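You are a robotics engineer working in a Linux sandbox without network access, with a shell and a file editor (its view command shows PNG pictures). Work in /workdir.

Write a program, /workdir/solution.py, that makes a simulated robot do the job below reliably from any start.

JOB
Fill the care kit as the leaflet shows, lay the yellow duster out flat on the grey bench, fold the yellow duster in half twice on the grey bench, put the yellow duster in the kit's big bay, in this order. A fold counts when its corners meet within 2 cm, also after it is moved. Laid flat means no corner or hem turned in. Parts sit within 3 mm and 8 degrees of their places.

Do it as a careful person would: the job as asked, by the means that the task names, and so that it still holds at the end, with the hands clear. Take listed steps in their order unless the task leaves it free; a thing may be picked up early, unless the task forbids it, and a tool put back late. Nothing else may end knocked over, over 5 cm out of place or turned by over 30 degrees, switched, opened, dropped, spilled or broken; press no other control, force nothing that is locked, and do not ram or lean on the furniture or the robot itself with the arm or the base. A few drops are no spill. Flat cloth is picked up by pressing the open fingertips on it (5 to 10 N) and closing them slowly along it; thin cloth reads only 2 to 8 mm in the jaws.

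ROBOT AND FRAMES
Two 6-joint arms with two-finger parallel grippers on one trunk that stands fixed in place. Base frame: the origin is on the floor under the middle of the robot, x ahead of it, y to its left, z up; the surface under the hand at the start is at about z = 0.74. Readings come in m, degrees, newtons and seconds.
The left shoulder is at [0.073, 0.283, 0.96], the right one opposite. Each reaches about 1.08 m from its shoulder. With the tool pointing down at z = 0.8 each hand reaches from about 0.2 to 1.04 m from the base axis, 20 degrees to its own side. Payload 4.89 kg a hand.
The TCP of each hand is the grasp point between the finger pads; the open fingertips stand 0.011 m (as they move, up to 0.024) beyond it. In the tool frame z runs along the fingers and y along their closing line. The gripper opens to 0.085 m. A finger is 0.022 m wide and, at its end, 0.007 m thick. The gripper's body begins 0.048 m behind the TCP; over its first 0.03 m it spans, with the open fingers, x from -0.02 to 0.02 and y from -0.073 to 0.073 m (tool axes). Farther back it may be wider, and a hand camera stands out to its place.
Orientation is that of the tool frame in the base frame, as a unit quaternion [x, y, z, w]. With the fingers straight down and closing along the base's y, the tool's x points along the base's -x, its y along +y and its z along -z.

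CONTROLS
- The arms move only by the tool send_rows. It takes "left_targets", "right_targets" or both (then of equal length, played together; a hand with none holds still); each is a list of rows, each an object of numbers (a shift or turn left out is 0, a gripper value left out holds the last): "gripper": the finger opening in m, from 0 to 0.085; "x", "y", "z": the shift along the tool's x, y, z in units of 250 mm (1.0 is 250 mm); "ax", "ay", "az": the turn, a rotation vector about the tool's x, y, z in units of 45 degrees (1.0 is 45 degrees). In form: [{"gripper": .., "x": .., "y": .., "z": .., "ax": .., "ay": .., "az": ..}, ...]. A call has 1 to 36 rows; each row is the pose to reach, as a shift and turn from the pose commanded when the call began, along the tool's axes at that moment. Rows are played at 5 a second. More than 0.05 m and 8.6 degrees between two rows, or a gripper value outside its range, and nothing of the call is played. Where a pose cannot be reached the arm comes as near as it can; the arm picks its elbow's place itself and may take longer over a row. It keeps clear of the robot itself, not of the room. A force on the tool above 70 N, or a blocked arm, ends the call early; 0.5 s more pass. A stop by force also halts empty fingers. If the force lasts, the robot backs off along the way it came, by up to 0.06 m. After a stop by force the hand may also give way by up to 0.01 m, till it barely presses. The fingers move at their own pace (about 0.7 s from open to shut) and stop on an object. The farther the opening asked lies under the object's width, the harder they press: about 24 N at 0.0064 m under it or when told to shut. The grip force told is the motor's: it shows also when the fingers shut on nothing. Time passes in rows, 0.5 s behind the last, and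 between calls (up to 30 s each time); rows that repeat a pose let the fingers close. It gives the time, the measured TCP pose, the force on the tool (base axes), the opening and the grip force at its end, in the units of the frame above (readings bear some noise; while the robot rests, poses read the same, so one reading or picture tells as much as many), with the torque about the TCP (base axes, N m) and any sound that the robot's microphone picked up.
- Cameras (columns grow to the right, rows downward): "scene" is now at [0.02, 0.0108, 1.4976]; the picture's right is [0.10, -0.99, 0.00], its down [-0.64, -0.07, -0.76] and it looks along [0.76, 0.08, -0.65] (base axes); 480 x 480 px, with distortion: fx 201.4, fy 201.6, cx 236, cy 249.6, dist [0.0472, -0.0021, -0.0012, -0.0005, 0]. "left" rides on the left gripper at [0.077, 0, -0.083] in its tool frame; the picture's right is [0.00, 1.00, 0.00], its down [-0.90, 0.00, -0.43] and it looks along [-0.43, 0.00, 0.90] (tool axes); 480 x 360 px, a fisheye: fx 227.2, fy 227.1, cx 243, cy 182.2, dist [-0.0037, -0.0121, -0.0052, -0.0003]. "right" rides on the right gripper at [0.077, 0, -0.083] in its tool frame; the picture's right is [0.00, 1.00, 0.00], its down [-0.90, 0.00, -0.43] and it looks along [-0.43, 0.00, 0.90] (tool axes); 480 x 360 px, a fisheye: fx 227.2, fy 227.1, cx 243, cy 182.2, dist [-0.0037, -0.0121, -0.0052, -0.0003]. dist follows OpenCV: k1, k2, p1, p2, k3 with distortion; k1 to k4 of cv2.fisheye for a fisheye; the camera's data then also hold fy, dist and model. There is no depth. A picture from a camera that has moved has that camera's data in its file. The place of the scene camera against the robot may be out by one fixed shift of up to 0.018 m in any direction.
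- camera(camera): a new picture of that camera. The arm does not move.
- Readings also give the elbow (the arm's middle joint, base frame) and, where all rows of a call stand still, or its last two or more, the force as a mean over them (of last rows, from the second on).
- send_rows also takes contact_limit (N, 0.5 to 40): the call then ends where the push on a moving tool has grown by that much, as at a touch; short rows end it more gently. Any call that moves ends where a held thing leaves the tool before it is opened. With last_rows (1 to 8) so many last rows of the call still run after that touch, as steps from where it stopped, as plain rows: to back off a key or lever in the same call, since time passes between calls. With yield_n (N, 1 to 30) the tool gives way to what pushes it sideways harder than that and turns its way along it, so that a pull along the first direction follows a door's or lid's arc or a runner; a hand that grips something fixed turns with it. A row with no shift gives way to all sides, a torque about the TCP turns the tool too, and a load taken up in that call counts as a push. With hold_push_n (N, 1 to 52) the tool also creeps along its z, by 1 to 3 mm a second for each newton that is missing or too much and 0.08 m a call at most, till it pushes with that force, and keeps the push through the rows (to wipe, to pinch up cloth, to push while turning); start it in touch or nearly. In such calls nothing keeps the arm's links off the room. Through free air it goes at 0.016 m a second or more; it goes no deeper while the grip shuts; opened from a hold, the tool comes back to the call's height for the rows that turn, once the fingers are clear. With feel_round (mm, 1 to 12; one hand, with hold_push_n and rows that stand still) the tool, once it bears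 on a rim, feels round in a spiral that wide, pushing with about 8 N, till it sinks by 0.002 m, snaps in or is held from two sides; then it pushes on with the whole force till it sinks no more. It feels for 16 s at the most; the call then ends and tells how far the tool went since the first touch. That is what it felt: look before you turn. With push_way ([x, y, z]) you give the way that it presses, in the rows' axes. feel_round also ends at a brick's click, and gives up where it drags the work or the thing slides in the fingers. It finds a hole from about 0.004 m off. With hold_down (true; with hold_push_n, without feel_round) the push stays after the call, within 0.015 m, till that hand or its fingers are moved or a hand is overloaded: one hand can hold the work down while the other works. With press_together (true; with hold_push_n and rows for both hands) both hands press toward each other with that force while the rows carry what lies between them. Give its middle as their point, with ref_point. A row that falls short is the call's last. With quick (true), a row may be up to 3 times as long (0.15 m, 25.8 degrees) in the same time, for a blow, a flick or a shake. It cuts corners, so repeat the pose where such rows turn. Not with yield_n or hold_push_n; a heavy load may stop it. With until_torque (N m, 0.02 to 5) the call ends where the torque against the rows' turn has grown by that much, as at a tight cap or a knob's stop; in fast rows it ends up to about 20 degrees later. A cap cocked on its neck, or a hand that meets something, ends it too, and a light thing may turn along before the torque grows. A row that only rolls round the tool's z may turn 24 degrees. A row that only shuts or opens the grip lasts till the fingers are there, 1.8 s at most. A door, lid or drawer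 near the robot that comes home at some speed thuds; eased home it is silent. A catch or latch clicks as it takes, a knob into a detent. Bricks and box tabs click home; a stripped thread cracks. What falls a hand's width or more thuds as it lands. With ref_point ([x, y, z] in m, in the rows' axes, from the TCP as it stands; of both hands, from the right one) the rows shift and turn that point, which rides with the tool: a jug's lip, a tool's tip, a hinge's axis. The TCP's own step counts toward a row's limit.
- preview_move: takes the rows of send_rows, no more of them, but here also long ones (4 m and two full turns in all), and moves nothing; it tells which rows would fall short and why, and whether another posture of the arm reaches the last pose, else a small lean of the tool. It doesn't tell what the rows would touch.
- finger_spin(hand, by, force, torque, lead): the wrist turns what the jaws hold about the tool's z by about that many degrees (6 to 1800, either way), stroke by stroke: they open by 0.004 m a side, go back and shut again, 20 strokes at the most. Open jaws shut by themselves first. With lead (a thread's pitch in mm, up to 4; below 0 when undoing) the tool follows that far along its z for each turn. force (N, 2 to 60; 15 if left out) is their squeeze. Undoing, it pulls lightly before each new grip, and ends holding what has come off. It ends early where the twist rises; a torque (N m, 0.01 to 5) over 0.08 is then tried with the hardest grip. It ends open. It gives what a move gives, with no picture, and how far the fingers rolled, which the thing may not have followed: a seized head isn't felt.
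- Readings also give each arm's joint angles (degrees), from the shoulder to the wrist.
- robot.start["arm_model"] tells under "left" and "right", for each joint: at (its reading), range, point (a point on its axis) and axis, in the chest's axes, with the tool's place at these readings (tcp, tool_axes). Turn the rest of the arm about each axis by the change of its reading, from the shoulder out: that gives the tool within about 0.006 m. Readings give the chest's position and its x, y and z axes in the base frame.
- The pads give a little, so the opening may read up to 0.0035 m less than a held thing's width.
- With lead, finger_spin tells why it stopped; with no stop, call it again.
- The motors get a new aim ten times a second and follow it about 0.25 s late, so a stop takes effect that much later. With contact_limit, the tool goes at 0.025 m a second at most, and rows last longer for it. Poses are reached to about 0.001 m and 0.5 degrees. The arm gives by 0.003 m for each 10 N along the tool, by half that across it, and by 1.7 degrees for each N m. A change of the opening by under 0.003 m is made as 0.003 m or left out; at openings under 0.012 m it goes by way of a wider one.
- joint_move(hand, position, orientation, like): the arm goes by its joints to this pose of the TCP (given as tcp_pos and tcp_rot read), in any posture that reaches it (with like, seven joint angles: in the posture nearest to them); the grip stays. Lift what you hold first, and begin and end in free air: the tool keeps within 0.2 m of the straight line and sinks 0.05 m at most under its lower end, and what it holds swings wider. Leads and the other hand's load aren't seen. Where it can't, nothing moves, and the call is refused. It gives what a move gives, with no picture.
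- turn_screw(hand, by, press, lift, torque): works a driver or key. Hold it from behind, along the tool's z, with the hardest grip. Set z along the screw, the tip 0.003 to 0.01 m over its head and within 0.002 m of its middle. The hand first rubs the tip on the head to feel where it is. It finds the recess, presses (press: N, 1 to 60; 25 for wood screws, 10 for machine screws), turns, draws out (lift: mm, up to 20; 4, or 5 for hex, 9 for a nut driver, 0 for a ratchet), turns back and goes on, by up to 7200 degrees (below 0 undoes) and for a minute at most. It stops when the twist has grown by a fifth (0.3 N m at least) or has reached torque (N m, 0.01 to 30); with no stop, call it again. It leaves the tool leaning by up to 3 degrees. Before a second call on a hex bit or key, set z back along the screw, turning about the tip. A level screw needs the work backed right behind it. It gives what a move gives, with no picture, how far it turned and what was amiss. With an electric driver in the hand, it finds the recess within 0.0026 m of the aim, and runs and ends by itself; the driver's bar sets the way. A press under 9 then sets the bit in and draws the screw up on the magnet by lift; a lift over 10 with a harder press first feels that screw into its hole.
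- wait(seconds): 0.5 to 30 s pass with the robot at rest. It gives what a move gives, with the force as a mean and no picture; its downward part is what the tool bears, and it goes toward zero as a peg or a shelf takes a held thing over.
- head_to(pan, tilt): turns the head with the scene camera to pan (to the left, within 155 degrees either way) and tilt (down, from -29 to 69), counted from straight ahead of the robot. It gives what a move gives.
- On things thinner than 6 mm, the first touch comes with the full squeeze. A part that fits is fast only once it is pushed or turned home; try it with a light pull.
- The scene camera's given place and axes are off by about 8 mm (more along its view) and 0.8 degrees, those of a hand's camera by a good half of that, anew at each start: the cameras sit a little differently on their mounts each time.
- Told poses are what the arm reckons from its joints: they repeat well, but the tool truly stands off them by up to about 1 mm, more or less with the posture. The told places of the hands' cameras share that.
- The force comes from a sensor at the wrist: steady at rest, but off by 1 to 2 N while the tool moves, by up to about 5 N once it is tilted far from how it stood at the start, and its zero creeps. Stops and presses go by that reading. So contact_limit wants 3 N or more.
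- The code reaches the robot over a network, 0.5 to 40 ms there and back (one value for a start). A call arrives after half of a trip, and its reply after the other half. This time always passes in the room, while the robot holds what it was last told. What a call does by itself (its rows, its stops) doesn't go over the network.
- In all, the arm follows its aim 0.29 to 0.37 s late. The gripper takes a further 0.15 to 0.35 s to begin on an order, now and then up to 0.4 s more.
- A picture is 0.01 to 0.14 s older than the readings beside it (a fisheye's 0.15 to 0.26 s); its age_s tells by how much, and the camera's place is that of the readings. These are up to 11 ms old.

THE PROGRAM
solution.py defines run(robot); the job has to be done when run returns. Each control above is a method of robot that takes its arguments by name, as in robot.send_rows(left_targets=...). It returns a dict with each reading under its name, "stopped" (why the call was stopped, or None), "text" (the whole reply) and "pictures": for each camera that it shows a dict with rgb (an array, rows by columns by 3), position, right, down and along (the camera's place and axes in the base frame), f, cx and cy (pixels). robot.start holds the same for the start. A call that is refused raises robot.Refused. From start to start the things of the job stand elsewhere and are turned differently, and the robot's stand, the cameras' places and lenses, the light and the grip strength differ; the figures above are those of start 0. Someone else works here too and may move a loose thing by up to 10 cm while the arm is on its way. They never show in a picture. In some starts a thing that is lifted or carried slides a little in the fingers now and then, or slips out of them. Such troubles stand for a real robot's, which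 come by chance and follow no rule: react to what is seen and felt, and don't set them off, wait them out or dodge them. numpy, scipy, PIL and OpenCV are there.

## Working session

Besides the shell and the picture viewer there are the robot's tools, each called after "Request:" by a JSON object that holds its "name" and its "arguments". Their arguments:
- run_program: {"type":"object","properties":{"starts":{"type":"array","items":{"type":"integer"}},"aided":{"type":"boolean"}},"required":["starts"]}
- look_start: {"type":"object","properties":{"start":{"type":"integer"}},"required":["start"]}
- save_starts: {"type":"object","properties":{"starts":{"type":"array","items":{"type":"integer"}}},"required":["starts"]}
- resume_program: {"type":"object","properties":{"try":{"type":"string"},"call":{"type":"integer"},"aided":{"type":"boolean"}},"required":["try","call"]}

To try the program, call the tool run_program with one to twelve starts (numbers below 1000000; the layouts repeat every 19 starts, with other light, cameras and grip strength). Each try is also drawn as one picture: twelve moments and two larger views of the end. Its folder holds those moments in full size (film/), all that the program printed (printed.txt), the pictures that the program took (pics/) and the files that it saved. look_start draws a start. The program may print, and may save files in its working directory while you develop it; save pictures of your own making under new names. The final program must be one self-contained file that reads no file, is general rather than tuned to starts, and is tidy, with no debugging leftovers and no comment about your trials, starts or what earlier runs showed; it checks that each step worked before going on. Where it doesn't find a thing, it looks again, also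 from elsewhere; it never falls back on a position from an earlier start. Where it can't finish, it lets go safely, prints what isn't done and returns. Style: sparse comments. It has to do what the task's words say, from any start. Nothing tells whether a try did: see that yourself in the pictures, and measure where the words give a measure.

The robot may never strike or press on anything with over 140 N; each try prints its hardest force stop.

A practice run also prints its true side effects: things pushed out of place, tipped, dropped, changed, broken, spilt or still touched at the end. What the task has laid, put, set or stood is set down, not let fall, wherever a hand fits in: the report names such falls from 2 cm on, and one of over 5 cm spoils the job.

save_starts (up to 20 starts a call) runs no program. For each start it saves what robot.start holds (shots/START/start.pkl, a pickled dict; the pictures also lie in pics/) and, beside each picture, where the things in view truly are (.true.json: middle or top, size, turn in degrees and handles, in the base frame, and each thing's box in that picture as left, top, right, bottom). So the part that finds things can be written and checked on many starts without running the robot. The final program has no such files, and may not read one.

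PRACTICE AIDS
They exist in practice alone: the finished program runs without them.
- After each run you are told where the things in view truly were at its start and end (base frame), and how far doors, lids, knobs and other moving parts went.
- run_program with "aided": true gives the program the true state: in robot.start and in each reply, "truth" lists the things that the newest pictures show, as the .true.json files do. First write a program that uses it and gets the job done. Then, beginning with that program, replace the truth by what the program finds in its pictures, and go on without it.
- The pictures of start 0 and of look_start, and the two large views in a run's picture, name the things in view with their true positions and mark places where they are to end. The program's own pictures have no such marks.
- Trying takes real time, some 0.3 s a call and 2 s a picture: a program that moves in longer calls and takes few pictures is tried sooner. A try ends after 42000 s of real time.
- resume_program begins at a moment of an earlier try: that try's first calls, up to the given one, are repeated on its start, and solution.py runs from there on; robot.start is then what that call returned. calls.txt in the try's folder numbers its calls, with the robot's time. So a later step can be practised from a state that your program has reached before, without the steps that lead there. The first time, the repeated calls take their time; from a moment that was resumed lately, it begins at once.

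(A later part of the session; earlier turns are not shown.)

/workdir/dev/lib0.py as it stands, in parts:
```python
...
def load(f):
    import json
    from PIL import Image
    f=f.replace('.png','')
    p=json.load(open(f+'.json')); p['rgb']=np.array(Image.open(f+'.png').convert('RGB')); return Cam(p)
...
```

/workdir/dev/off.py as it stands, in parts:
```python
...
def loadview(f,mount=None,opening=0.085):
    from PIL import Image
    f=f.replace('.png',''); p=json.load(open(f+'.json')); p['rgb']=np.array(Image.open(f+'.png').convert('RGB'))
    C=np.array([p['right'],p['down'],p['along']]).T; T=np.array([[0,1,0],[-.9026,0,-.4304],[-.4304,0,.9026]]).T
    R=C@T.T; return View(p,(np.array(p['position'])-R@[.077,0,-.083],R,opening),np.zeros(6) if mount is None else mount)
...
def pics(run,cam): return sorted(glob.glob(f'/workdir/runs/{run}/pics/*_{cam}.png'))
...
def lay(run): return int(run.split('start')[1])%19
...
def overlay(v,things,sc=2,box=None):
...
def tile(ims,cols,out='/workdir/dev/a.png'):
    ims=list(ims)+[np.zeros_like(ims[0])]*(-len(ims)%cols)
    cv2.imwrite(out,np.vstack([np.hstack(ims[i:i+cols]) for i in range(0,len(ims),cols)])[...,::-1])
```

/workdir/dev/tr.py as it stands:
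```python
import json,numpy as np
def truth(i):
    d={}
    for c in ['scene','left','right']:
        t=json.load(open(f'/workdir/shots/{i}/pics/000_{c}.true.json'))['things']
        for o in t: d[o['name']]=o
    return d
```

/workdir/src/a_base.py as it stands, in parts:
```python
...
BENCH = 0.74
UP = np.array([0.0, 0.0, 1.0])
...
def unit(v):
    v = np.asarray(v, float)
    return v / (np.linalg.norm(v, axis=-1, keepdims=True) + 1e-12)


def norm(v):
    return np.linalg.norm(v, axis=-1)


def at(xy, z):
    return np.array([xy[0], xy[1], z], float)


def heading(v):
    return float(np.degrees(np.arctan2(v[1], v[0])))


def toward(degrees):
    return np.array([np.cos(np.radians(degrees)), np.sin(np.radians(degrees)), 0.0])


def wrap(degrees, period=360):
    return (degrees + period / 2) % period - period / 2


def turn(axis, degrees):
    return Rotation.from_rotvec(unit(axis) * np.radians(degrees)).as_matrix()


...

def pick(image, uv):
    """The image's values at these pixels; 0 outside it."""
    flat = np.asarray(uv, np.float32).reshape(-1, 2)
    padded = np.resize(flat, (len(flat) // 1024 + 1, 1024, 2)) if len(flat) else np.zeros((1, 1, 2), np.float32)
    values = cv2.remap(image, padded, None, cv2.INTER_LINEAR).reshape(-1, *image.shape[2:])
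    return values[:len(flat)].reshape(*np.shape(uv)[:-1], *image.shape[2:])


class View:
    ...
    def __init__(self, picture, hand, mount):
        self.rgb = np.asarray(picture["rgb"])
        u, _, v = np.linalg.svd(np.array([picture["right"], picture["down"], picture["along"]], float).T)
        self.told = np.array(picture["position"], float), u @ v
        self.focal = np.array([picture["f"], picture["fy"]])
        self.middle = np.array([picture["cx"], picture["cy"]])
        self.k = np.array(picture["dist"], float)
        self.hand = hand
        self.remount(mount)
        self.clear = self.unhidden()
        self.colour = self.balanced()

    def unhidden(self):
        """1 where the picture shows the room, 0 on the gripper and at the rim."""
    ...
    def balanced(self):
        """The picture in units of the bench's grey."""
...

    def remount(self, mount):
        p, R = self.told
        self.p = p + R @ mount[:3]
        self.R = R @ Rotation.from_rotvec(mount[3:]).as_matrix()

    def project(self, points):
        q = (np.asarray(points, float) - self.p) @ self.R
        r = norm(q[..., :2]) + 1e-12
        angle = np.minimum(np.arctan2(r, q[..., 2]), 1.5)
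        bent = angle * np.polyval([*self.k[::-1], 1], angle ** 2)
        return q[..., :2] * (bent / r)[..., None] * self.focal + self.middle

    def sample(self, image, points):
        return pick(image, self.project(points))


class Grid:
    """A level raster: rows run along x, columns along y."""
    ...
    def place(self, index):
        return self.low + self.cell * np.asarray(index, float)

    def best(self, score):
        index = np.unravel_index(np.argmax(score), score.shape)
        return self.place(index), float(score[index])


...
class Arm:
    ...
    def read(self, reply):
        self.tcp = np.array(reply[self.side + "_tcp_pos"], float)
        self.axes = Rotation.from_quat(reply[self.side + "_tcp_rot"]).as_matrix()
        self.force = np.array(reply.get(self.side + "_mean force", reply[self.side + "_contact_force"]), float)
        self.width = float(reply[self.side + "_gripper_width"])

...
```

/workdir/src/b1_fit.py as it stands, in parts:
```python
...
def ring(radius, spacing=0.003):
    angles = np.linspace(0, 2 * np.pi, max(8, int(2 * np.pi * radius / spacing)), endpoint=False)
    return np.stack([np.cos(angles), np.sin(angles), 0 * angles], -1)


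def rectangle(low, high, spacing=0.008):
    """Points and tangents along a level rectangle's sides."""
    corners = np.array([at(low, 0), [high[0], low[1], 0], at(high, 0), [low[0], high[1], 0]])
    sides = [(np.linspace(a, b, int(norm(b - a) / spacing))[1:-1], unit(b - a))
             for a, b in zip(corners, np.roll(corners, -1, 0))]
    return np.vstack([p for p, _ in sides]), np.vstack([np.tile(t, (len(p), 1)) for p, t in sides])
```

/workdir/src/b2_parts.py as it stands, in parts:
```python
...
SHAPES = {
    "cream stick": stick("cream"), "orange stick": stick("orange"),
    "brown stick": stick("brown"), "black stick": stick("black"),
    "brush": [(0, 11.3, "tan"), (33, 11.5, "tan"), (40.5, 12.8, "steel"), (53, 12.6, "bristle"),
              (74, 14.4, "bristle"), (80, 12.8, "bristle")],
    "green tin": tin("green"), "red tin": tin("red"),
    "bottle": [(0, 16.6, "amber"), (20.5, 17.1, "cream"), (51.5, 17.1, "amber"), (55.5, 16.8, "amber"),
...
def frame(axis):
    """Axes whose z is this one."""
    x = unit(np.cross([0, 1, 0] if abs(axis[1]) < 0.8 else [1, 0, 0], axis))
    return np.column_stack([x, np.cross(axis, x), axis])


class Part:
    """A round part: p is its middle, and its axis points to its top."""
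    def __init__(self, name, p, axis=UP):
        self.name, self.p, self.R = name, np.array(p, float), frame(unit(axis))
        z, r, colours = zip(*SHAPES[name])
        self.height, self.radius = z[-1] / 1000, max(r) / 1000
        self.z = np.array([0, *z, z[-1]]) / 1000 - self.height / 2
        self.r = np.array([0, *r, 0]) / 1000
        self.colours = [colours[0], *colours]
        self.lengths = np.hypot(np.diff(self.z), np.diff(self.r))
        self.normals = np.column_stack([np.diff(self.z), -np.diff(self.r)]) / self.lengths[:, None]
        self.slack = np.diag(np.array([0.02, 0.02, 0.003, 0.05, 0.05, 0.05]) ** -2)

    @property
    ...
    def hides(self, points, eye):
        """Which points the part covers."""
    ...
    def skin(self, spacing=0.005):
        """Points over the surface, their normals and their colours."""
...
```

View /workdir/dev/a.png

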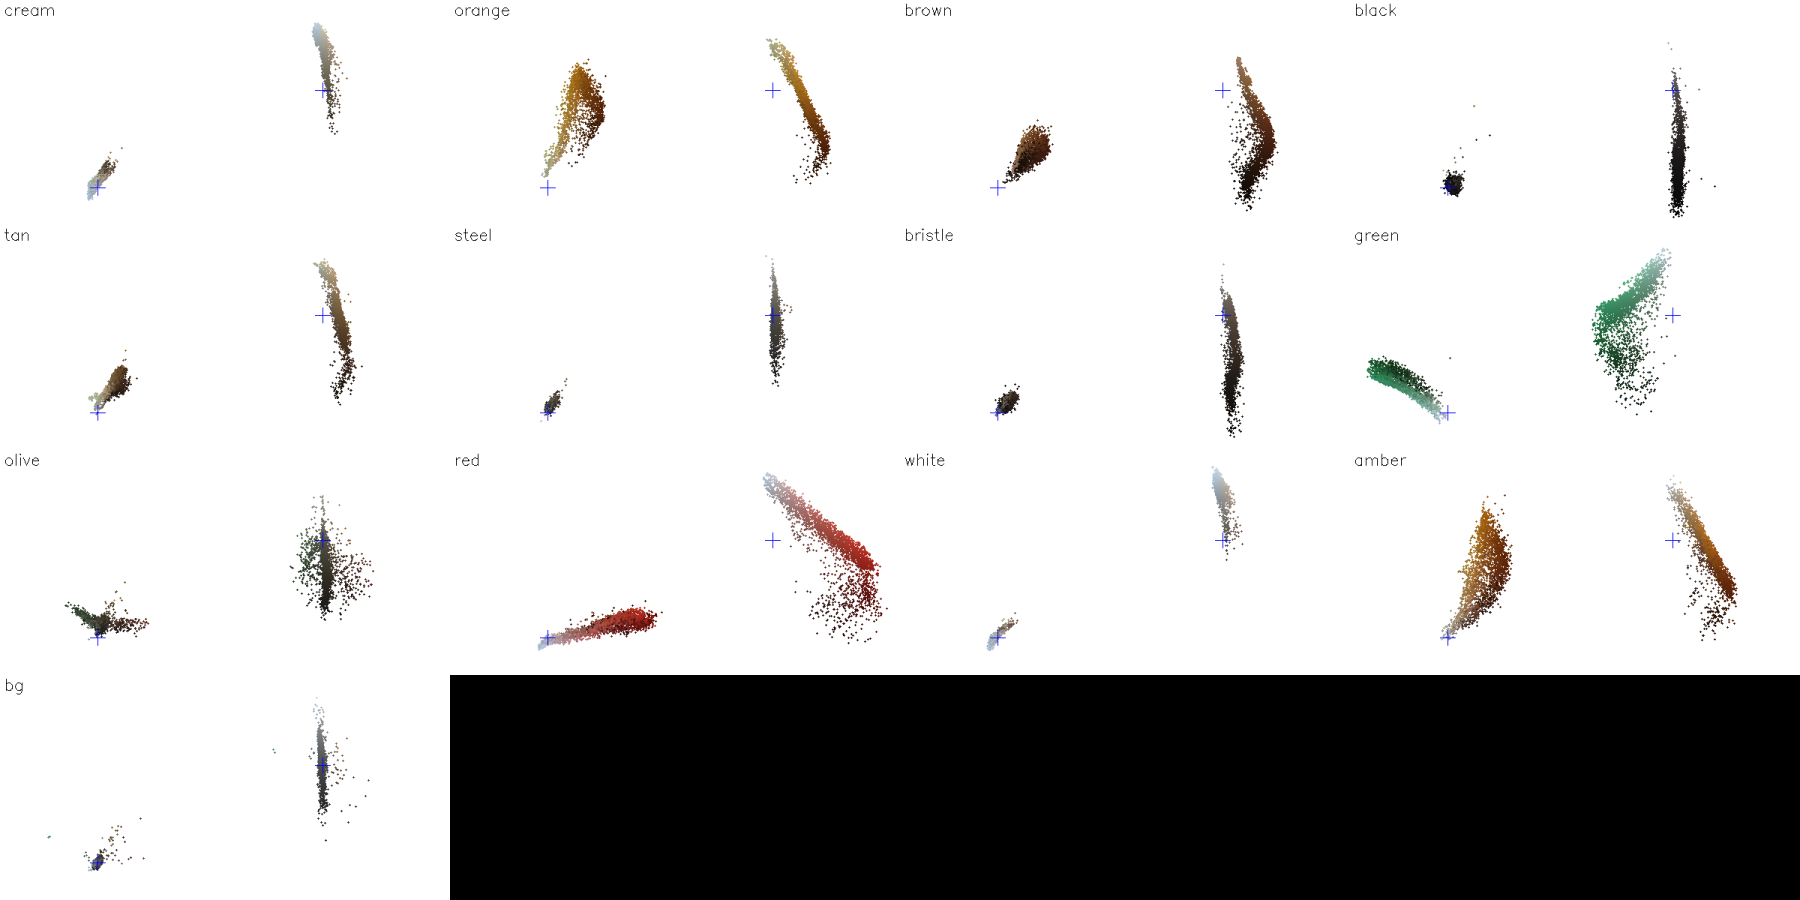

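```bash
cd /workdir && python3 - <<'EOF'
s=open('src/a_base.py').read()
s=s.replace('''        self.colour = self.balanced()
''','''        self.colour = self.balanced()
        self.matches = {}
''')
s=s.replace('''    def remount(self, mount):''','''    def match(self, name):
        """Near 1 where the picture has this colour."""
        if name not in self.matches:
            log = np.log(self.colour + 0.12)
            tint = log @ np.float32([[1 / 3, 1, 0], [1 / 3, -1, 1], [1 / 3, 0, -1]])
            scale = np.float32([0.16, 0.05, 0.06]) + np.float32([0, 0.1, 0.12]) * np.abs(COLOURS[name]).max(0)
            keys, tint = np.float32(COLOURS[name] / scale), np.float32(tint / scale)
            far = np.inf
            for a, b in zip(keys, keys[1:]):
                share = np.clip((tint - a) @ (b - a) / ((b - a) @ (b - a)), 0, 1)
                far = np.minimum(far, ((tint - a - share[..., None] * (b - a)) ** 2).sum(-1))
            self.matches[name] = np.exp(-0.5 * far)
        return self.matches[name]

    def remount(self, mount):''')
s=s.replace('''def pick(image, uv):''','''# From shade to glare: the logarithms of brightness, red over green and green over blue, against the bench's grey.
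COLOURS = {
    "cream": [(0.4, 0.05, 0.13), (0.6, 0.02, 0.1), (0.85, -0.07, -0.04)],
    "white": [(0.5, 0.02, 0.03), (0.9, -0.08, -0.08)],
    "orange": [(-0.9, 0.62, 0.75), (-0.2, 0.45, 1.15), (0.2, 0.27, 1.0), (0.5, 0.08, 0.5)],
    "brown": [(-1.3, 0.3, 0.22), (-0.7, 0.58, 0.42), (0.1, 0.34, 0.38)],
    "black": [(-1.7, 0.06, 0.02), (-0.75, 0.08, 0.03)],
    "tan": [(-0.7, 0.27, 0.33), (-0.1, 0.25, 0.37), (0.3, 0.14, 0.27), (0.6, 0.02, 0.18)],
    "steel": [(-0.5, 0.03, 0.06), (0.35, 0.02, 0.06)],
    "bristle": [(-1.4, 0.1, 0.07), (-0.5, 0.16, 0.13), (0.1, 0.13, 0.14)],
    "green": [(-0.9, -0.5, 0.35), (0, -0.88, 0.38), (0.3, -0.5, 0.22), (0.6, -0.25, 0.08)],
    "olive": [(-0.9, 0.03, 0.16), (0.05, 0.03, 0.17)],
    "red": [(-0.9, 0.8, 0.15), (-0.2, 1.2, 0.2), (0.2, 0.7, 0.08), (0.55, 0.3, 0)],
    "amber": [(-0.8, 0.65, 0.45), (-0.3, 0.65, 0.9), (0.1, 0.4, 0.9), (0.4, 0.2, 0.35)],
    "grey": [(-0.7, 0, 0), (0.35, 0, 0)],
    "wood": [(-0.3, 0.27, 0.36), (0.3, 0.15, 0.28), (0.65, 0.03, 0.17), (0.9, -0.04, 0.02)],
}


def pick(image, uv):''')
s=s.replace('''    def best(self, score):
        index = np.unravel_index(np.argmax(score), score.shape)
        return self.place(index), float(score[index])
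''','''    def peaks(self, score, count, apart):
        score, found = score.copy(), []
        while len(found) < count and score.max() > 0:
            found.append(self.place(np.unravel_index(np.argmax(score), score.shape)))
            score[norm(self.xy - found[-1]) < apart] = 0
        return found
''')
open('src/a_base.py','w').write(s)
EOF
cat >> src/b2_parts.py <<'EOF'

    def likeness(self, views, places, axes, others=()):
        """How well the pictures' colours suit the part, for each of these places and axes."""
        points, normals, colours = self.skin(0.007)
        frames = np.array([frame(axis) @ self.R.T for axis in axes]).transpose(0, 2, 1)
        points, normals = np.array(places)[:, None] + (points - self.p) @ frames, normals @ frames
        hits, areas = ({colour: 0 for colour in set(colours)} for _ in range(2))
        for view in views:
            uv = view.project(points)
            area = np.maximum((unit(view.p - points) * normals).sum(-1) - 0.2, 0) * pick(view.clear, uv)
            for other in (self, *others) if len(places) == 1 else ():
                area[0] *= ~other.hides(points[0] + 0.001 * normals[0], view.p)
            for colour in hits:
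                own = colours == colour
                hits[colour] += (pick(view.match(colour), uv[:, own]) * area[:, own]).sum(1)
                areas[colour] += area[:, own].sum(1)
        shares = {colour: np.sqrt(areas[colour]) * (0.3 if colour in ("steel", "olive") else 1) for colour in hits}
        return sum(shares[c] * hits[c] / (areas[c] + 0.3) for c in hits) / (sum(shares.values()) + 0.2)

    def settle(self, views, others=(), reaches=(0.004, 0.003, 0.002, 0.001)):
        """Fits the part to the views; gives a mark from 0 to 1 for the match."""
        fit([self], views, others, reaches)
        self.mark = self.sharp * self.likeness(views, [self.p], [self.axis], others)[0] ** 0.7
        return self.mark


def search(name, views, grid, others=(), level=BENCH + 0.004):
    """The best match for this part, standing or lying at about this level."""
    model = Part(name, [0, 0, 0])
    height, radius = model.height, model.radius
    telling = [np.max([view.match(c) for c in set(model.colours) - {"steel", "white"}], 0) for view in views]

    def spots(*heights):
        total = count = 0
        for (view, image), z in itertools.product(zip(views, telling), heights):
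            uv = view.project(grid.points(level + z))
            clear = pick(view.clear, uv) * (norm(grid.points(level) - view.p) < 0.6)
            inner, outer = (cv2.GaussianBlur(pick(image, uv), (0, 0), s * radius / grid.cell) for s in (0.45, 1.5))
            total, count = total + (inner - outer) * clear, count + clear
        return grid.peaks(total / (count + 0.7 * len(heights)), 4, 0.03)

    standing = [(at(xy + shift, level + height / 2), sign * UP) for xy in spots(0.3 * height, 0.6 * height, 0.9 * height)
                for shift in 0.003 * np.array([(0, 0), (1, 0), (0, 1), (-1, 0), (0, -1)])
                for sign in ((1, -1) if radius > 0.02 else (1,))]
    lying = [(at(xy, level + radius) + shift * height * toward(way), toward(way)) for xy in spots(radius)
             for way in range(0, 360, 15) for shift in (-0.3, -0.15, 0, 0.15, 0.3)]
    found = []
    for poses in filter(None, (standing, lying)):
        marks, tried = model.likeness(views, *zip(*poses)), []
        for k in np.argsort(-marks):
            p, axis = poses[k]
            if marks[k] < max(0.2, 0.6 * marks.max()) or len(tried) == 4:
                break
            if all(norm(p - q) > 0.018 or axis @ a < 0.5 for q, a in tried):
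                tried.append(poses[k])
                found.append(Part(name, p, axis))
                found[-1].settle(views, others, (0.006, 0.004, 0.003, 0.002, 0.001))
    found = [part for part in found if all(norm(part.p - other.p) > 0.014 for other in others)]
    return sorted(found, key=lambda part: -part.mark)
EOF
cat > dev/t.py <<'EOF'
from off import *
import time
F=pickle.load(open('/workdir/dev/fit023.pkl','rb'))
for run in F:
    V=[loadview(f) for f in pics(run,'right')[1:5]]; T=truth(lay(run)); bx,by,_=T['grey bench']['top']; t0=time.time()
    g=Grid([bx-.40,by-.6],[bx+.2,by],.003); s=''
    for n,(p,a) in zip(SHAPES,F[run][1]):
        f=search(n,V,g)
        ok=[x for x in f if norm(x.p-p)<.008 and x.axis@a>.95]; bad=[x for x in f if x not in ok]
        s+=' %.2f/%.2f%s'%(ok[0].mark if ok else 0,bad[0].mark if bad else 0,'' if ok and ok[0] is f[0] else '!!')
    print(run,s,round(time.time()-t0,1))
EOF
time python3 dev/t.py
```

```text
023_start19  0.00/0.61!! 0.00/0.33!! 0.35/0.12 0.26/0.15 0.35/0.28 0.47/0.26 0.32/0.23 0.45/0.23 3.4
023_start20  0.47/0.38 0.42/0.37 0.40/0.10 0.23/0.12 0.61/0.26 0.62/0.35 0.37/0.19 0.53/0.17 3.3
023_start21  0.50/0.37 0.00/0.40!! 0.37/0.18 0.20/0.11 0.54/0.28 0.36/0.26 0.41/0.26 0.50/0.18 3.4
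023_start24  0.73/0.45 0.56/0.35 0.58/0.13 0.28/0.12 0.61/0.23 0.61/0.27 0.43/0.21 0.51/0.15 3.3
023_start25  0.52/0.43 0.00/0.42!! 0.29/0.14 0.00/0.10!! 0.54/0.28 0.47/0.28 0.41/0.20 0.42/0.19 3.3
023_start26  0.00/0.44!! 0.49/0.36 0.30/0.23 0.29/0.13 0.42/0.17 0.45/0.22 0.00/0.43!! 0.00/0.32!! 3.2
023_start29  0.43/0.33 0.39/0.35 0.00/0.33!! 0.22/0.18 0.00/0.41!! 0.00/0.50!! 0.00/0.40!! 0.00/0.35!! 3.3
023_start31  0.48/0.39 0.26/0.50!! 0.38/0.24 0.25/0.16 0.54/0.14 0.50/0.33 0.44/0.23 0.39/0.23 3.5
023_start32  0.70/0.44 0.72/0.38 0.50/0.19 0.28/0.13 0.50/0.29 0.56/0.30 0.58/0.26 0.49/0.18 3.5
023_start34  0.40/0.35 0.34/0.37!! 0.35/0.00 0.22/0.12 0.38/0.38!! 0.47/0.22 0.00/0.32!! 0.00/0.42!! 3.2
023_start35  0.61/0.39 0.64/0.34 0.50/0.30 0.26/0.14 0.60/0.26 0.59/0.29 0.34/0.21 0.53/0.16 3.4
023_start37  0.45/0.44 0.31/0.42!! 0.23/0.09 0.19/0.13 0.00/0.34!! 0.00/0.44!! 0.00/0.28!! 0.00/0.29!! 3.3
real	0m41.467s
user	0m41.444s
sys	0m0.180s
```

```bash
cd /workdir && cat > src/b3_tray.py <<'EOF'


# ---------------------------------------------------------------- the tray, the board and the bench

# The leaflet's order; each place from the tray's middle, and the radius of the ring or rim around it.
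HOLES = {"cream stick": (0.133, 0.096, 0.0143), "orange stick": (0.133, 0.051, 0.0139),
         "brown stick": (0.133, 0.006, 0.0138), "black stick": (0.133, -0.039, 0.0137),
         "brush": (0.133, -0.091, 0.0116), "green tin": (0.072, 0.078, 0.0303), "red tin": (0.072, 0, 0.0303),
         "bottle": (0.072, -0.078, 0.0174)}
BAY = np.array([[-0.1565, -0.1115], [0.035, 0.1115]])
FLOOR = BENCH + 0.006


class Slab:
    """A flat thing on the bench; p is the middle of its top."""

    def __init__(self, xy, yaw):
        self.p, self.R = at(xy, self.top), turn(UP, yaw)
        self.points, self.tangents = rectangle(-self.half, self.half)

    def prior(self):
        return self.p, self.R, np.diag(np.array([0.02, 0.02, 1e-5, 1e-5, 1e-5, 0.1]) ** -2)

    def edges(self, eye):
        return self.p + self.points @ self.R.T, self.tangents @ self.R.T

    def hides(self, points, eye):
        share = np.maximum(self.top - points[:, 2:], 0) / (eye[2] - points[:, 2:])
        return (points[:, 2] < self.top - 0.001) & self.solid(points + share * (eye - points))

    def outside(self, xy):
        """How far these places are from it, seen from above."""
        return norm(np.maximum(abs((xy[..., :2] - self.p[:2]) @ self.R[:2, :2]) - self.half, 0))

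    def solid(self, points):
        return self.outside(points) == 0

    @classmethod
    def find(cls, views, grid, others=()):
        """The best match in these views, by the contrast across its outline."""
        slopes = []
        for view in views:
            uv = view.project(grid.points(cls.top))
            image = cv2.GaussianBlur(np.log(pick(view.colour, uv).mean(-1) + 0.1), (0, 0), 1)
            slopes.append(np.clip(np.gradient(image), -0.03, 0.03) * (pick(view.clear, uv) > 0.99))
        slopes, options = np.sum(slopes, 0), []
        span = int(norm(cls.half) / grid.cell) + 1
        for yaw in range(-90, 90, 3):
            points, tangents = (v @ turn(UP, yaw).T for v in rectangle(-cls.half, cls.half, grid.cell))
            kernels = np.zeros((2, 2 * span + 1, 2 * span + 1), np.float32)
            i, j = np.round(points[:, :2] / grid.cell + span).astype(int).T
            kernels[:, i, j] = np.cross(UP, tangents)[:, :2].T
            score = sum(cv2.filter2D(s, -1, k, borderType=cv2.BORDER_CONSTANT) for s, k in zip(slopes, kernels))
            options += [(score.max(), xy, yaw) for xy in grid.peaks(score, 1, 0)]
        found = []
        for _, xy, yaw in sorted(options, key=lambda option: -option[0])[:1]:
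            for slab in (cls(xy, yaw), cls(xy, yaw + 180)):
                fit([slab], views, others)
                found.append(slab)
        return max(found, key=lambda slab: slab.sharp, default=None)


class Board(Slab):
    top, half = BENCH + 0.008, np.array([0.15, 0.105])


class Tray(Slab):
    top, half = BENCH + 0.022, np.array([0.165, 0.12])

    def __init__(self, xy, yaw):
        super().__init__(xy, yaw)
        lines = [(self.points, self.tangents), rectangle(*BAY)]
        lines += [([x, y, 0] + r * ring(r, 0.002), np.cross(UP, ring(r, 0.002))) for x, y, r in HOLES.values()]
        self.points, self.tangents = (np.vstack(v) for v in zip(*lines))

    def place(self, xy, z):
        return at(self.p + self.R @ at(xy, 0), z)

    def solid(self, points):
        xy = ((points - self.p) @ self.R)[..., :2]
        return super().solid(points) & ~((xy > BAY[0]) & (xy < BAY[1])).all(-1)

    def seated(self, name):
        """The part as it stands in its hole."""
        part = Part(name, self.place(HOLES[name], FLOOR))
        part.p[2] += part.height / 2
        return part
EOF
python3 - <<'EOF'
s=open('/workdir/src/b2_parts.py').read()
s=s.replace('''        self.slack = np.diag(np.array([0.02, 0.02, 0.003, 0.05, 0.05, 0.05]) ** -2)
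''','''        tilt = 0.05 if self.radius > 0.02 else 0.003
        self.slack = np.diag(np.array([0.02, 0.02, 0.001, tilt, tilt, 0.1]) ** -2)
''')
open('/workdir/src/b2_parts.py','w').write(s)
EOF
cat > dev/t.py <<'EOF'
from off import *
import time
F=pickle.load(open('/workdir/dev/fit023.pkl','rb'))
for run in F:
    V=[loadview(f) for f in pics(run,'right')[1:5]]; T=truth(lay(run)); bx,by,_=T['grey bench']['top']; t0=time.time()
    g=Grid([bx-.45,by-.65],[bx+.2,by],.004); s=''
    b=Board.find(V,g); m=np.zeros(6); s0=b.sharp; fit([b],V,mount=m)
    tb=T['polish parts board']
    print(run,((b.p-tb['centre'])*1000).round(1)[:2],round(wrap(heading(b.R[:,0])-tb['yaw']-90,180),1),round(s0,2),round(b.sharp,2),((m-F[run][0])*1000).round(1),round(time.time()-t0,1),end=' | ')
    for k in (0,1):
        L=[loadview(pics(run,'left')[k])]; t=Tray.find(L,Grid([.3,-.1],[1.15,.8],.004)); print(((t.p-T['care kit tray']['centre'])*1000).round(0)[:2],round(heading(t.R[:,0])),round(t.sharp,2),end=' ')
    print()
    g=Grid([bx-.40,by-.6],[bx+.2,by],.003)
    for n,(p,a) in zip(SHAPES,F[run][1]):
        f=search(n,V,g)
        ok=[x for x in f if norm(x.p-p)<.008 and x.axis@a>.95]; bad=[x for x in f if x not in ok]
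        s+=' %.2f(%.2f)/%.2f%s%s'%(ok[0].mark if ok else 0,ok[0].sharp if ok else 0,bad[0].mark if bad else 0,'s' if bad and norm(bad[0].p-p)<.03 else '','' if ok and ok[0] is f[0] else '!!')
    print('    ',s,round(time.time()-t0,1))
EOF
time python3 dev/t.py
```

```text
023_start19 [-0.4  0.9] 0.5 0.62 0.87 [-0.7  1.3 -1.5  1.6  1.8  0.6] 0.3 | [-3. -7.] -1 0.69 [-2. -5.] 0 0.79 
      0.65(0.81)/0.44 0.51(0.66)/0.37 0.56(0.82)/0.19 0.38(0.86)/0.14 0.68(0.86)/0.27 0.79(0.91)/0.31s 0.64(0.83)/0.29s 0.69(0.92)/0.35s 4.8Traceback (most recent call last):
  File "/workdir/dev/t.py", line 8, in <module>
    tb=T['polish parts board']
       ~^^^^^^^^^^^^^^^^^^^^^^
KeyError: 'polish parts board'

real	0m5.663s
user	0m5.654s
sys	0m0.179s
```

```bash
cd /workdir && cat >> dev/off.py <<'EOF'
_truth=truth
def fulltruth(run):
    T=_truth(lay(run))
    for n,c,t in pickle.load(open(f'/workdir/runs/{run}/truthlog.pkl','rb')):
        for o in t or []: T.setdefault(o['name'],o)
    return T
EOF
sed -i 's/T=truth(lay(run)); bx/T=fulltruth(run); bx/' dev/t.py; time python3 dev/t.py
```

```text
023_start19 [-0.4  0.9] 0.5 0.62 0.87 [-0.7  1.3 -1.5  1.6  1.8  0.6] 0.3 | [-3. -7.] -1 0.69 [-2. -5.] 0 0.79 
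      0.65(0.81)/0.44 0.51(0.66)/0.37 0.56(0.82)/0.19 0.38(0.86)/0.14 0.68(0.86)/0.27 0.79(0.91)/0.31s 0.64(0.83)/0.29s 0.69(0.92)/0.35s 4.2
023_start20 [ 0.2 -0.2] -0.4 0.48 0.89 [ 0.9  0.5 -1.7 -0.8 -1.8 -2.8] 0.3 | [ 0. -5.] 0 0.88 [ 0. -4.] -1 0.82 
      0.61(0.85)/0.44 0.57(0.79)/0.42 0.63(0.92)/0.12 0.33(0.90)/0.12 0.72(0.88)/0.25 0.68(0.84)/0.33s 0.47(0.81)/0.21s 0.69(0.94)/0.17 4.2
023_start21 [ 0.2 -0.3] -0.0 0.43 0.81 [-1.1  0.4 -1.4 -1.6  3.4 -1.8] 0.3 | [-3. -1.] 1 0.59 [-3.  5.] -1 0.61 
      0.75(0.88)/0.45 0.55(0.72)/0.39 0.50(0.83)/0.13 0.33(0.88)/0.12 0.73(0.89)/0.29 0.65(0.80)/0.22s 0.68(0.84)/0.25s 0.61(0.80)/0.18 4.0
023_start24 [-0.4  0.4] 0.1 0.74 0.9 [-0.5  0.4 -1.5 -0.6  2.  -1.4] 0.3 | [-7. -5.] 0 0.87 [-5. -5.] -1 0.84 
      0.72(0.88)/0.46 0.49(0.74)/0.37 0.58(0.87)/0.22 0.31(0.89)/0.14 0.66(0.83)/0.22 0.68(0.80)/0.32s 0.46(0.81)/0.21s 0.57(0.88)/0.16 4.3
023_start25 [-0.4  0.1] 0.4 0.49 0.86 [ 2.5  0.1 -1.3 -2.5 -5.4 -4.7] 0.3 | [ 9. -1.] 1 0.74 [ 7. -1.] 0 0.69 
      0.62(0.75)/0.44 0.53(0.78)/0.39 0.50(0.77)/0.16 0.25(0.79)/0.10 0.61(0.76)/0.17 0.67(0.88)/0.31s 0.56(0.75)/0.23s 0.57(0.80)/0.23 4.5
023_start26 [-0.8 -0.1] -0.3 0.5 0.88 [-0.1  0.2 -1.4 -0.9  0.7  0.7] 0.3 | [-2.  3.] -1 0.92 [-6.  3.] -1 0.93 
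      0.51(0.87)/0.47 0.52(0.81)/0.38 0.48(0.91)/0.26 0.47(0.87)/0.16 0.67(0.85)/0.18 0.68(0.84)/0.25s 0.45(0.76)/0.23s 0.53(0.90)/0.14 4.4
023_start29 [0.1 1.8] 0.2 0.41 0.85 [-0.3  0.6 -1.3  0.   0.7  1.6] 0.3 | [ 0. -1.] 0 0.86 [ 1. -2.] 0 0.78 
      0.58(0.81)/0.33 0.48(0.74)/0.40 0.48(0.79)/0.14 0.31(0.90)/0.15 0.67(0.84)/0.31 0.79(0.92)/0.30s 0.65(0.89)/0.28s 0.59(0.85)/0.25 4.3
023_start31 [-0.4  0.1] -0.3 0.49 0.89 [-0.1  0.7 -1.9  0.4 -0.1 -0.5] 0.3 | [-2. -1.] 0 0.97 [-1. -1.] 0 0.95 
      0.71(0.80)/0.45 0.63(0.83)/0.47 0.59(0.88)/0.24 0.41(0.96)/0.14 0.71(0.90)/0.11 0.60(0.77)/0.32s 0.70(0.84)/0.24s 0.76(0.92)/0.38s 4.5
023_start32 [-0.5  0.7] -0.1 0.49 0.86 [-0.4  0.4 -1.8 -1.6  1.4 -1.3] 0.3 | [-3. -9.] 0 0.93 [-2. -8.] 0 0.93 
      0.66(0.89)/0.37 0.58(0.75)/0.42 0.59(0.91)/0.19 0.32(0.92)/0.10 0.57(0.78)/0.23 0.64(0.87)/0.31s 0.67(0.88)/0.27s 0.54(0.84)/0.16 4.3
023_start34 [0.  0.3] -0.0 0.44 0.81 [-0.7  0.7 -1.3  0.2  1.8  1.9] 0.3 | [-1. -3.] -1 0.73 [-2. -1.] -1 0.71 
      0.56(0.77)/0.43 0.47(0.74)/0.36 0.50(0.80)/0.00 0.30(0.85)/0.12 0.64(0.83)/0.39 0.76(0.89)/0.28s 0.43(0.76)/0.18s 0.69(0.93)/0.36s 4.4
023_start35 [-0.5 -0.5] -0.0 0.71 0.87 [ 0.8 -0.5 -1.6 -3.5 -2.3 -2.5] 0.3 | [-5. -7.] 0 0.77 [-4. -4.] 0 0.92 
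      0.60(0.82)/0.45 0.59(0.75)/0.38 0.61(0.96)/0.30 0.28(0.92)/0.15 0.68(0.87)/0.15 0.63(0.76)/0.31s 0.51(0.84)/0.25s 0.63(0.92)/0.16 4.7
023_start37 [ 0.3 -0.1] 0.5 0.38 0.87 [ 0.2  0.3 -1.1 -1.3 -0.2 -1.2] 0.3 | [-6. -3.] 1 0.85 [-4. -5.] 1 0.72 
      0.63(0.84)/0.38 0.61(0.81)/0.41 0.61(0.91)/0.11 0.40(0.95)/0.15 0.59(0.79)/0.25 0.71(0.92)/0.31s 0.66(0.87)/0.27s 0.60(0.87)/0.17 4.6
real	0m53.772s
user	0m53.778s
sys	0m0.148s
```

```bash
cd /workdir && cat > dev/t.py <<'EOF'
from off import *
F=pickle.load(open('/workdir/dev/fit023.pkl','rb')); ims=[]
for run in ['023_start26','023_start34']:
    V=[loadview(f,F[run][0]) for f in pics(run,'right')[1:5]]; T=fulltruth(run); bx,by,_=T['grey bench']['top']
    g=Grid([bx-.40,by-.6],[bx+.2,by],.003)
    for k in (0,1,3):
        n=list(SHAPES)[k]; p,a=F[run][1][k]; f=search(n,V,g)
        print(n,[((x.p-[bx,by,0]).round(3).tolist(),x.axis[2].round(1),x.seen,x.sharp.round(2),x.mark.round(2)) for x in f[:3]])
        ims+=[overlay(v,[x],4,(x.p,110)) for x in f[:2] for v in V]
tile(ims,8)
EOF
python3 dev/t.py | sed 's/np.float64//g'
```

```text
cream stick [([-0.282, -0.383, 0.781], (1.0), 130, np.float32(0.92), (0.53)), ([-0.339, 0.02, 0.752], (-0.0), 54, np.float32(0.52), (0.37)), ([-0.339, 0.006, 0.752], (-0.0), 61, np.float32(0.5), (0.37))]
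orange stick [([-0.264, -0.328, 0.781], (1.0), 114, np.float32(0.94), (0.6)), ([-0.141, -0.038, 0.752], (0.0), 203, np.float32(0.6), (0.37)), ([-0.139, -0.04, 0.752], (-0.0), 194, np.float32(0.58), (0.36))]
black stick [([-0.189, -0.318, 0.781], (1.0), 137, np.float32(0.93), (0.49)), ([-0.342, -0.154, 0.779], (1.0), 97, np.float32(0.36), (0.17)), ([-0.4, -0.252, 0.779], (1.0), 131, np.float32(0.25), (0.12))]
cream stick [([-0.245, -0.387, 0.78], (1.0), 111, np.float32(0.87), (0.65)), ([0.118, -0.203, 0.751], (-0.0), 206, np.float32(0.59), (0.41)), ([0.118, -0.204, 0.751], (0.0), 207, np.float32(0.58), (0.39))]
orange stick [([-0.225, -0.333, 0.781], (1.0), 114, np.float32(0.89), (0.55)), ([-0.106, 0.02, 0.752], (0.0), 184, np.float32(0.5), (0.33)), ([-0.115, 0.005, 0.752], (-0.0), 214, np.float32(0.44), (0.25))]
black stick [([-0.15, -0.325, 0.781], (1.0), 152, np.float32(0.95), (0.33)), ([-0.414, -0.292, 0.752], (-0.0), 173, np.float32(0.24), (0.12)), ([-0.414, -0.292, 0.752], (-0.0), 171, np.float32(0.22), (0.11))]
```

View /workdir/dev/a.png

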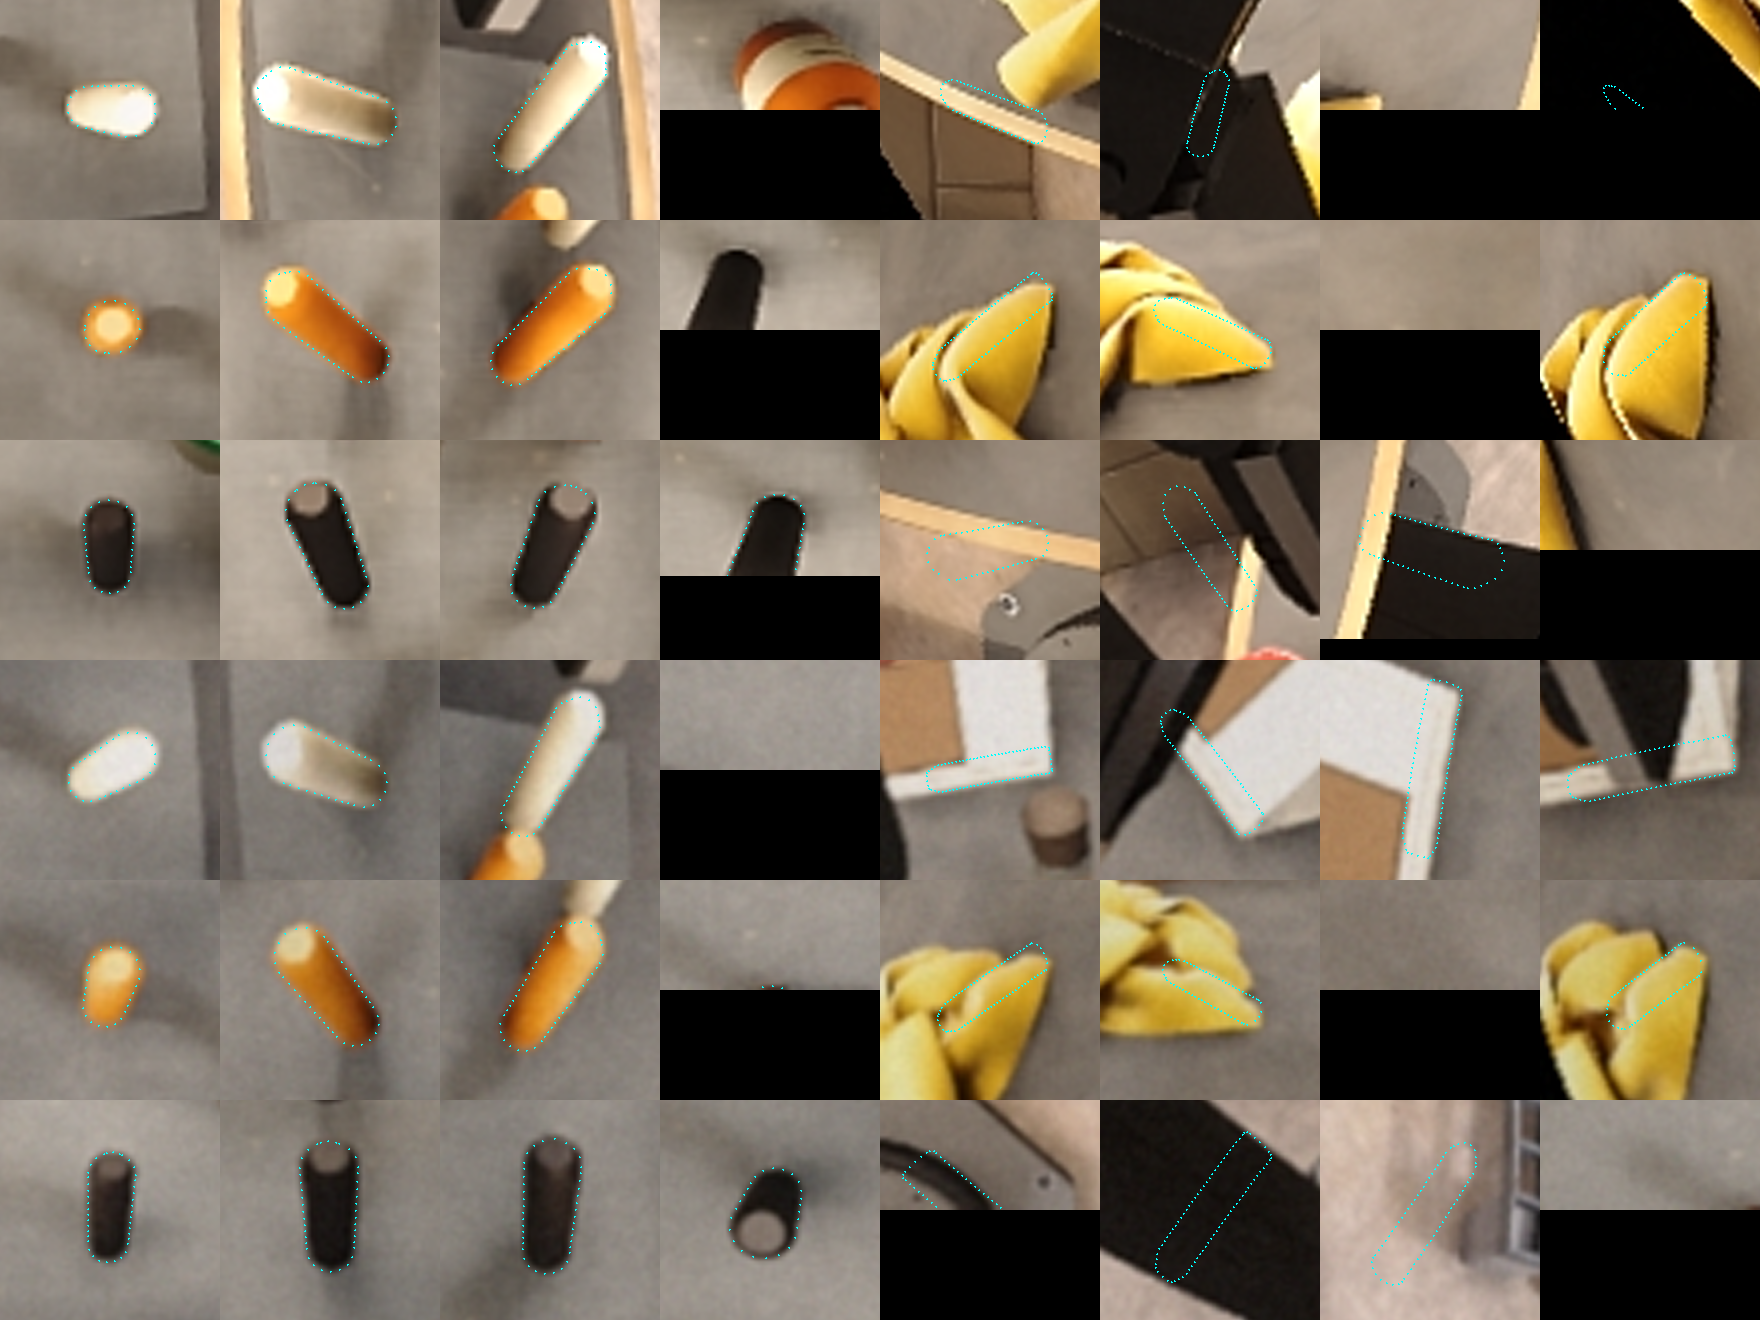

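```bash
cd /workdir && python3 - <<'EOF'
s=open('src/b2_parts.py').read()
s=s.replace("self.mark = self.sharp * self.likeness(views, [self.p], [self.axis], others)[0] ** 0.7","self.mark = self.sharp ** 2 * min(1, self.likeness(views, [self.p], [self.axis], others)[0] / 0.5) ** 0.6")
open('src/b2_parts.py','w').write(s)
s=open('src/a_base.py').read()
s=s.replace('"black": [(-1.7, 0.06, 0.02), (-0.75, 0.08, 0.03)]','"black": [(-1.7, 0.06, 0.02), (-0.55, 0.08, 0.03)]')
a=s.index('    def match(self, name):'); b=s.index('    def remount(self, mount):')
s=s[:a]+'''    def match(self, name):
        """Near 1 where the picture has this colour."""
        if name not in self.matches:
            scale = np.float32([0.16, 0.05, 0.06]) + np.float32([0, 0.1, 0.12]) * np.abs(COLOURS[name]).max(0)
            keys, tint = np.float32(COLOURS[name] / scale), np.float32(self.tint / scale)
            far = np.inf
            for a, b in zip(keys, keys[1:]):
                share = np.clip((tint - a) @ (b - a) / ((b - a) @ (b - a)), 0, 1)
                far = np.minimum(far, ((tint - a - share[..., None] * (b - a)) ** 2).sum(-1))
            self.matches[name] = np.exp(-0.5 * far)
        return self.matches[name]

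    def yellow(self):
        """From 0 to 1 as a pixel goes from the bench's, the wood's or a part's colour to the duster's."""
        _, red, yellow = np.moveaxis(cv2.GaussianBlur(self.tint, (0, 0), 0.7), -1, 0)
        return np.clip((yellow - 2 * red - 0.12) / 0.2, 0, 1) * (red > -0.25)

'''+s[b:]
s=s.replace('''        self.matches = {}
''','''        self.tint = np.log(self.colour + 0.12) @ np.float32([[1 / 3, 1, 0], [1 / 3, -1, 1], [1 / 3, 0, -1]])
        self.matches = {}
''')
s=s.replace('''    def peaks(self, score, count, apart):''','''    def mosaic(self, views, images, z=BENCH):
        """The images laid on this level, each where its camera is the nearest; and how well a cell is seen."""
        points = self.points(z)
        weights = np.array([(view.sample(view.clear, points) > 0.99) * (0.4 / norm(points - view.p)) ** 8
                            for view in views])
        total = sum(w * view.sample(image, points) for w, view, image in zip(weights, views, images))
        return total / (weights.sum(0) + 1e-9), weights.sum(0)

    def peaks(self, score, count, apart):''')
s=s.replace('''    "grey": [(-0.7, 0, 0), (0.35, 0, 0)],
    "wood": [(-0.3, 0.27, 0.36), (0.3, 0.15, 0.28), (0.65, 0.03, 0.17), (0.9, -0.04, 0.02)],
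''','''    "grey": [(-0.9, 0, 0), (0.3, 0, 0)],
''')
open('src/a_base.py','w').write(s)
EOF
cat > dev/t.py <<'EOF'
from off import *
F=pickle.load(open('/workdir/dev/fit023.pkl','rb')); ims=[]
for run in F:
    T=fulltruth(run); bx,by,_=T['grey bench']['top']
    L=[loadview(f) for f in pics(run,'left')[1:5]]; t=Tray.find(L[:1],Grid([.3,-.1],[1.15,.8],.004)); m=np.zeros(6); fit([t],L,mount=m)
    V=[L[0],L[3]]+[loadview(pics(run,'right')[k],F[run][0]) for k in (1,4)]
    g=Grid([.28,-.6],[.7,.7],.002); y,w=g.mosaic(V,[v.tint[...,2] for v in V]); 
    d=-np.diff(cv2.GaussianBlur(y.clip(0,.3),(0,0),1),axis=0); ok=(w[1:]>0)&(w[:-1]>0); s=(d*ok).sum(1); i=s.argmax()
    print(run,round((g.low[0]+(i+.5)*g.cell-(bx-.34))*1000,1),s[i].round(1),np.sort(s[abs(np.arange(len(s))-i)>8])[-1].round(1))
    g=Grid([bx-.4,by-.65],[bx+.3,by+.65],.003)
    ye,w=g.mosaic(V,[v.yellow() for v in V]); gr,_=g.mosaic(V,[v.match('grey') for v in V]); wh,_=g.mosaic(V,[v.match('white') for v in V])
    im=np.dstack([ye+wh,ye+wh+gr*.3,wh+gr*.3+(w==0)*.7]).clip(0,1); ims.append((im*255).astype(np.uint8)[::-1,::-1])
tile(ims,4)
EOF
python3 dev/t.py | sed 's/np.float64//g'
```

```text
023_start19 4.0 25.8 1.5
023_start20 2.0 26.1 1.8
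023_start21 2.0 27.8 2.5
023_start24 2.0 30.7 2.4
023_start25 4.0 24.9 1.7
023_start26 4.0 21.3 4.3
023_start29 4.0 24.1 2.1
023_start31 4.0 28.4 0.8
023_start32 2.0 25.0 3.0
023_start34 4.0 21.3 2.8
023_start35 2.0 24.9 2.8
023_start37 2.0 26.8 1.6
```

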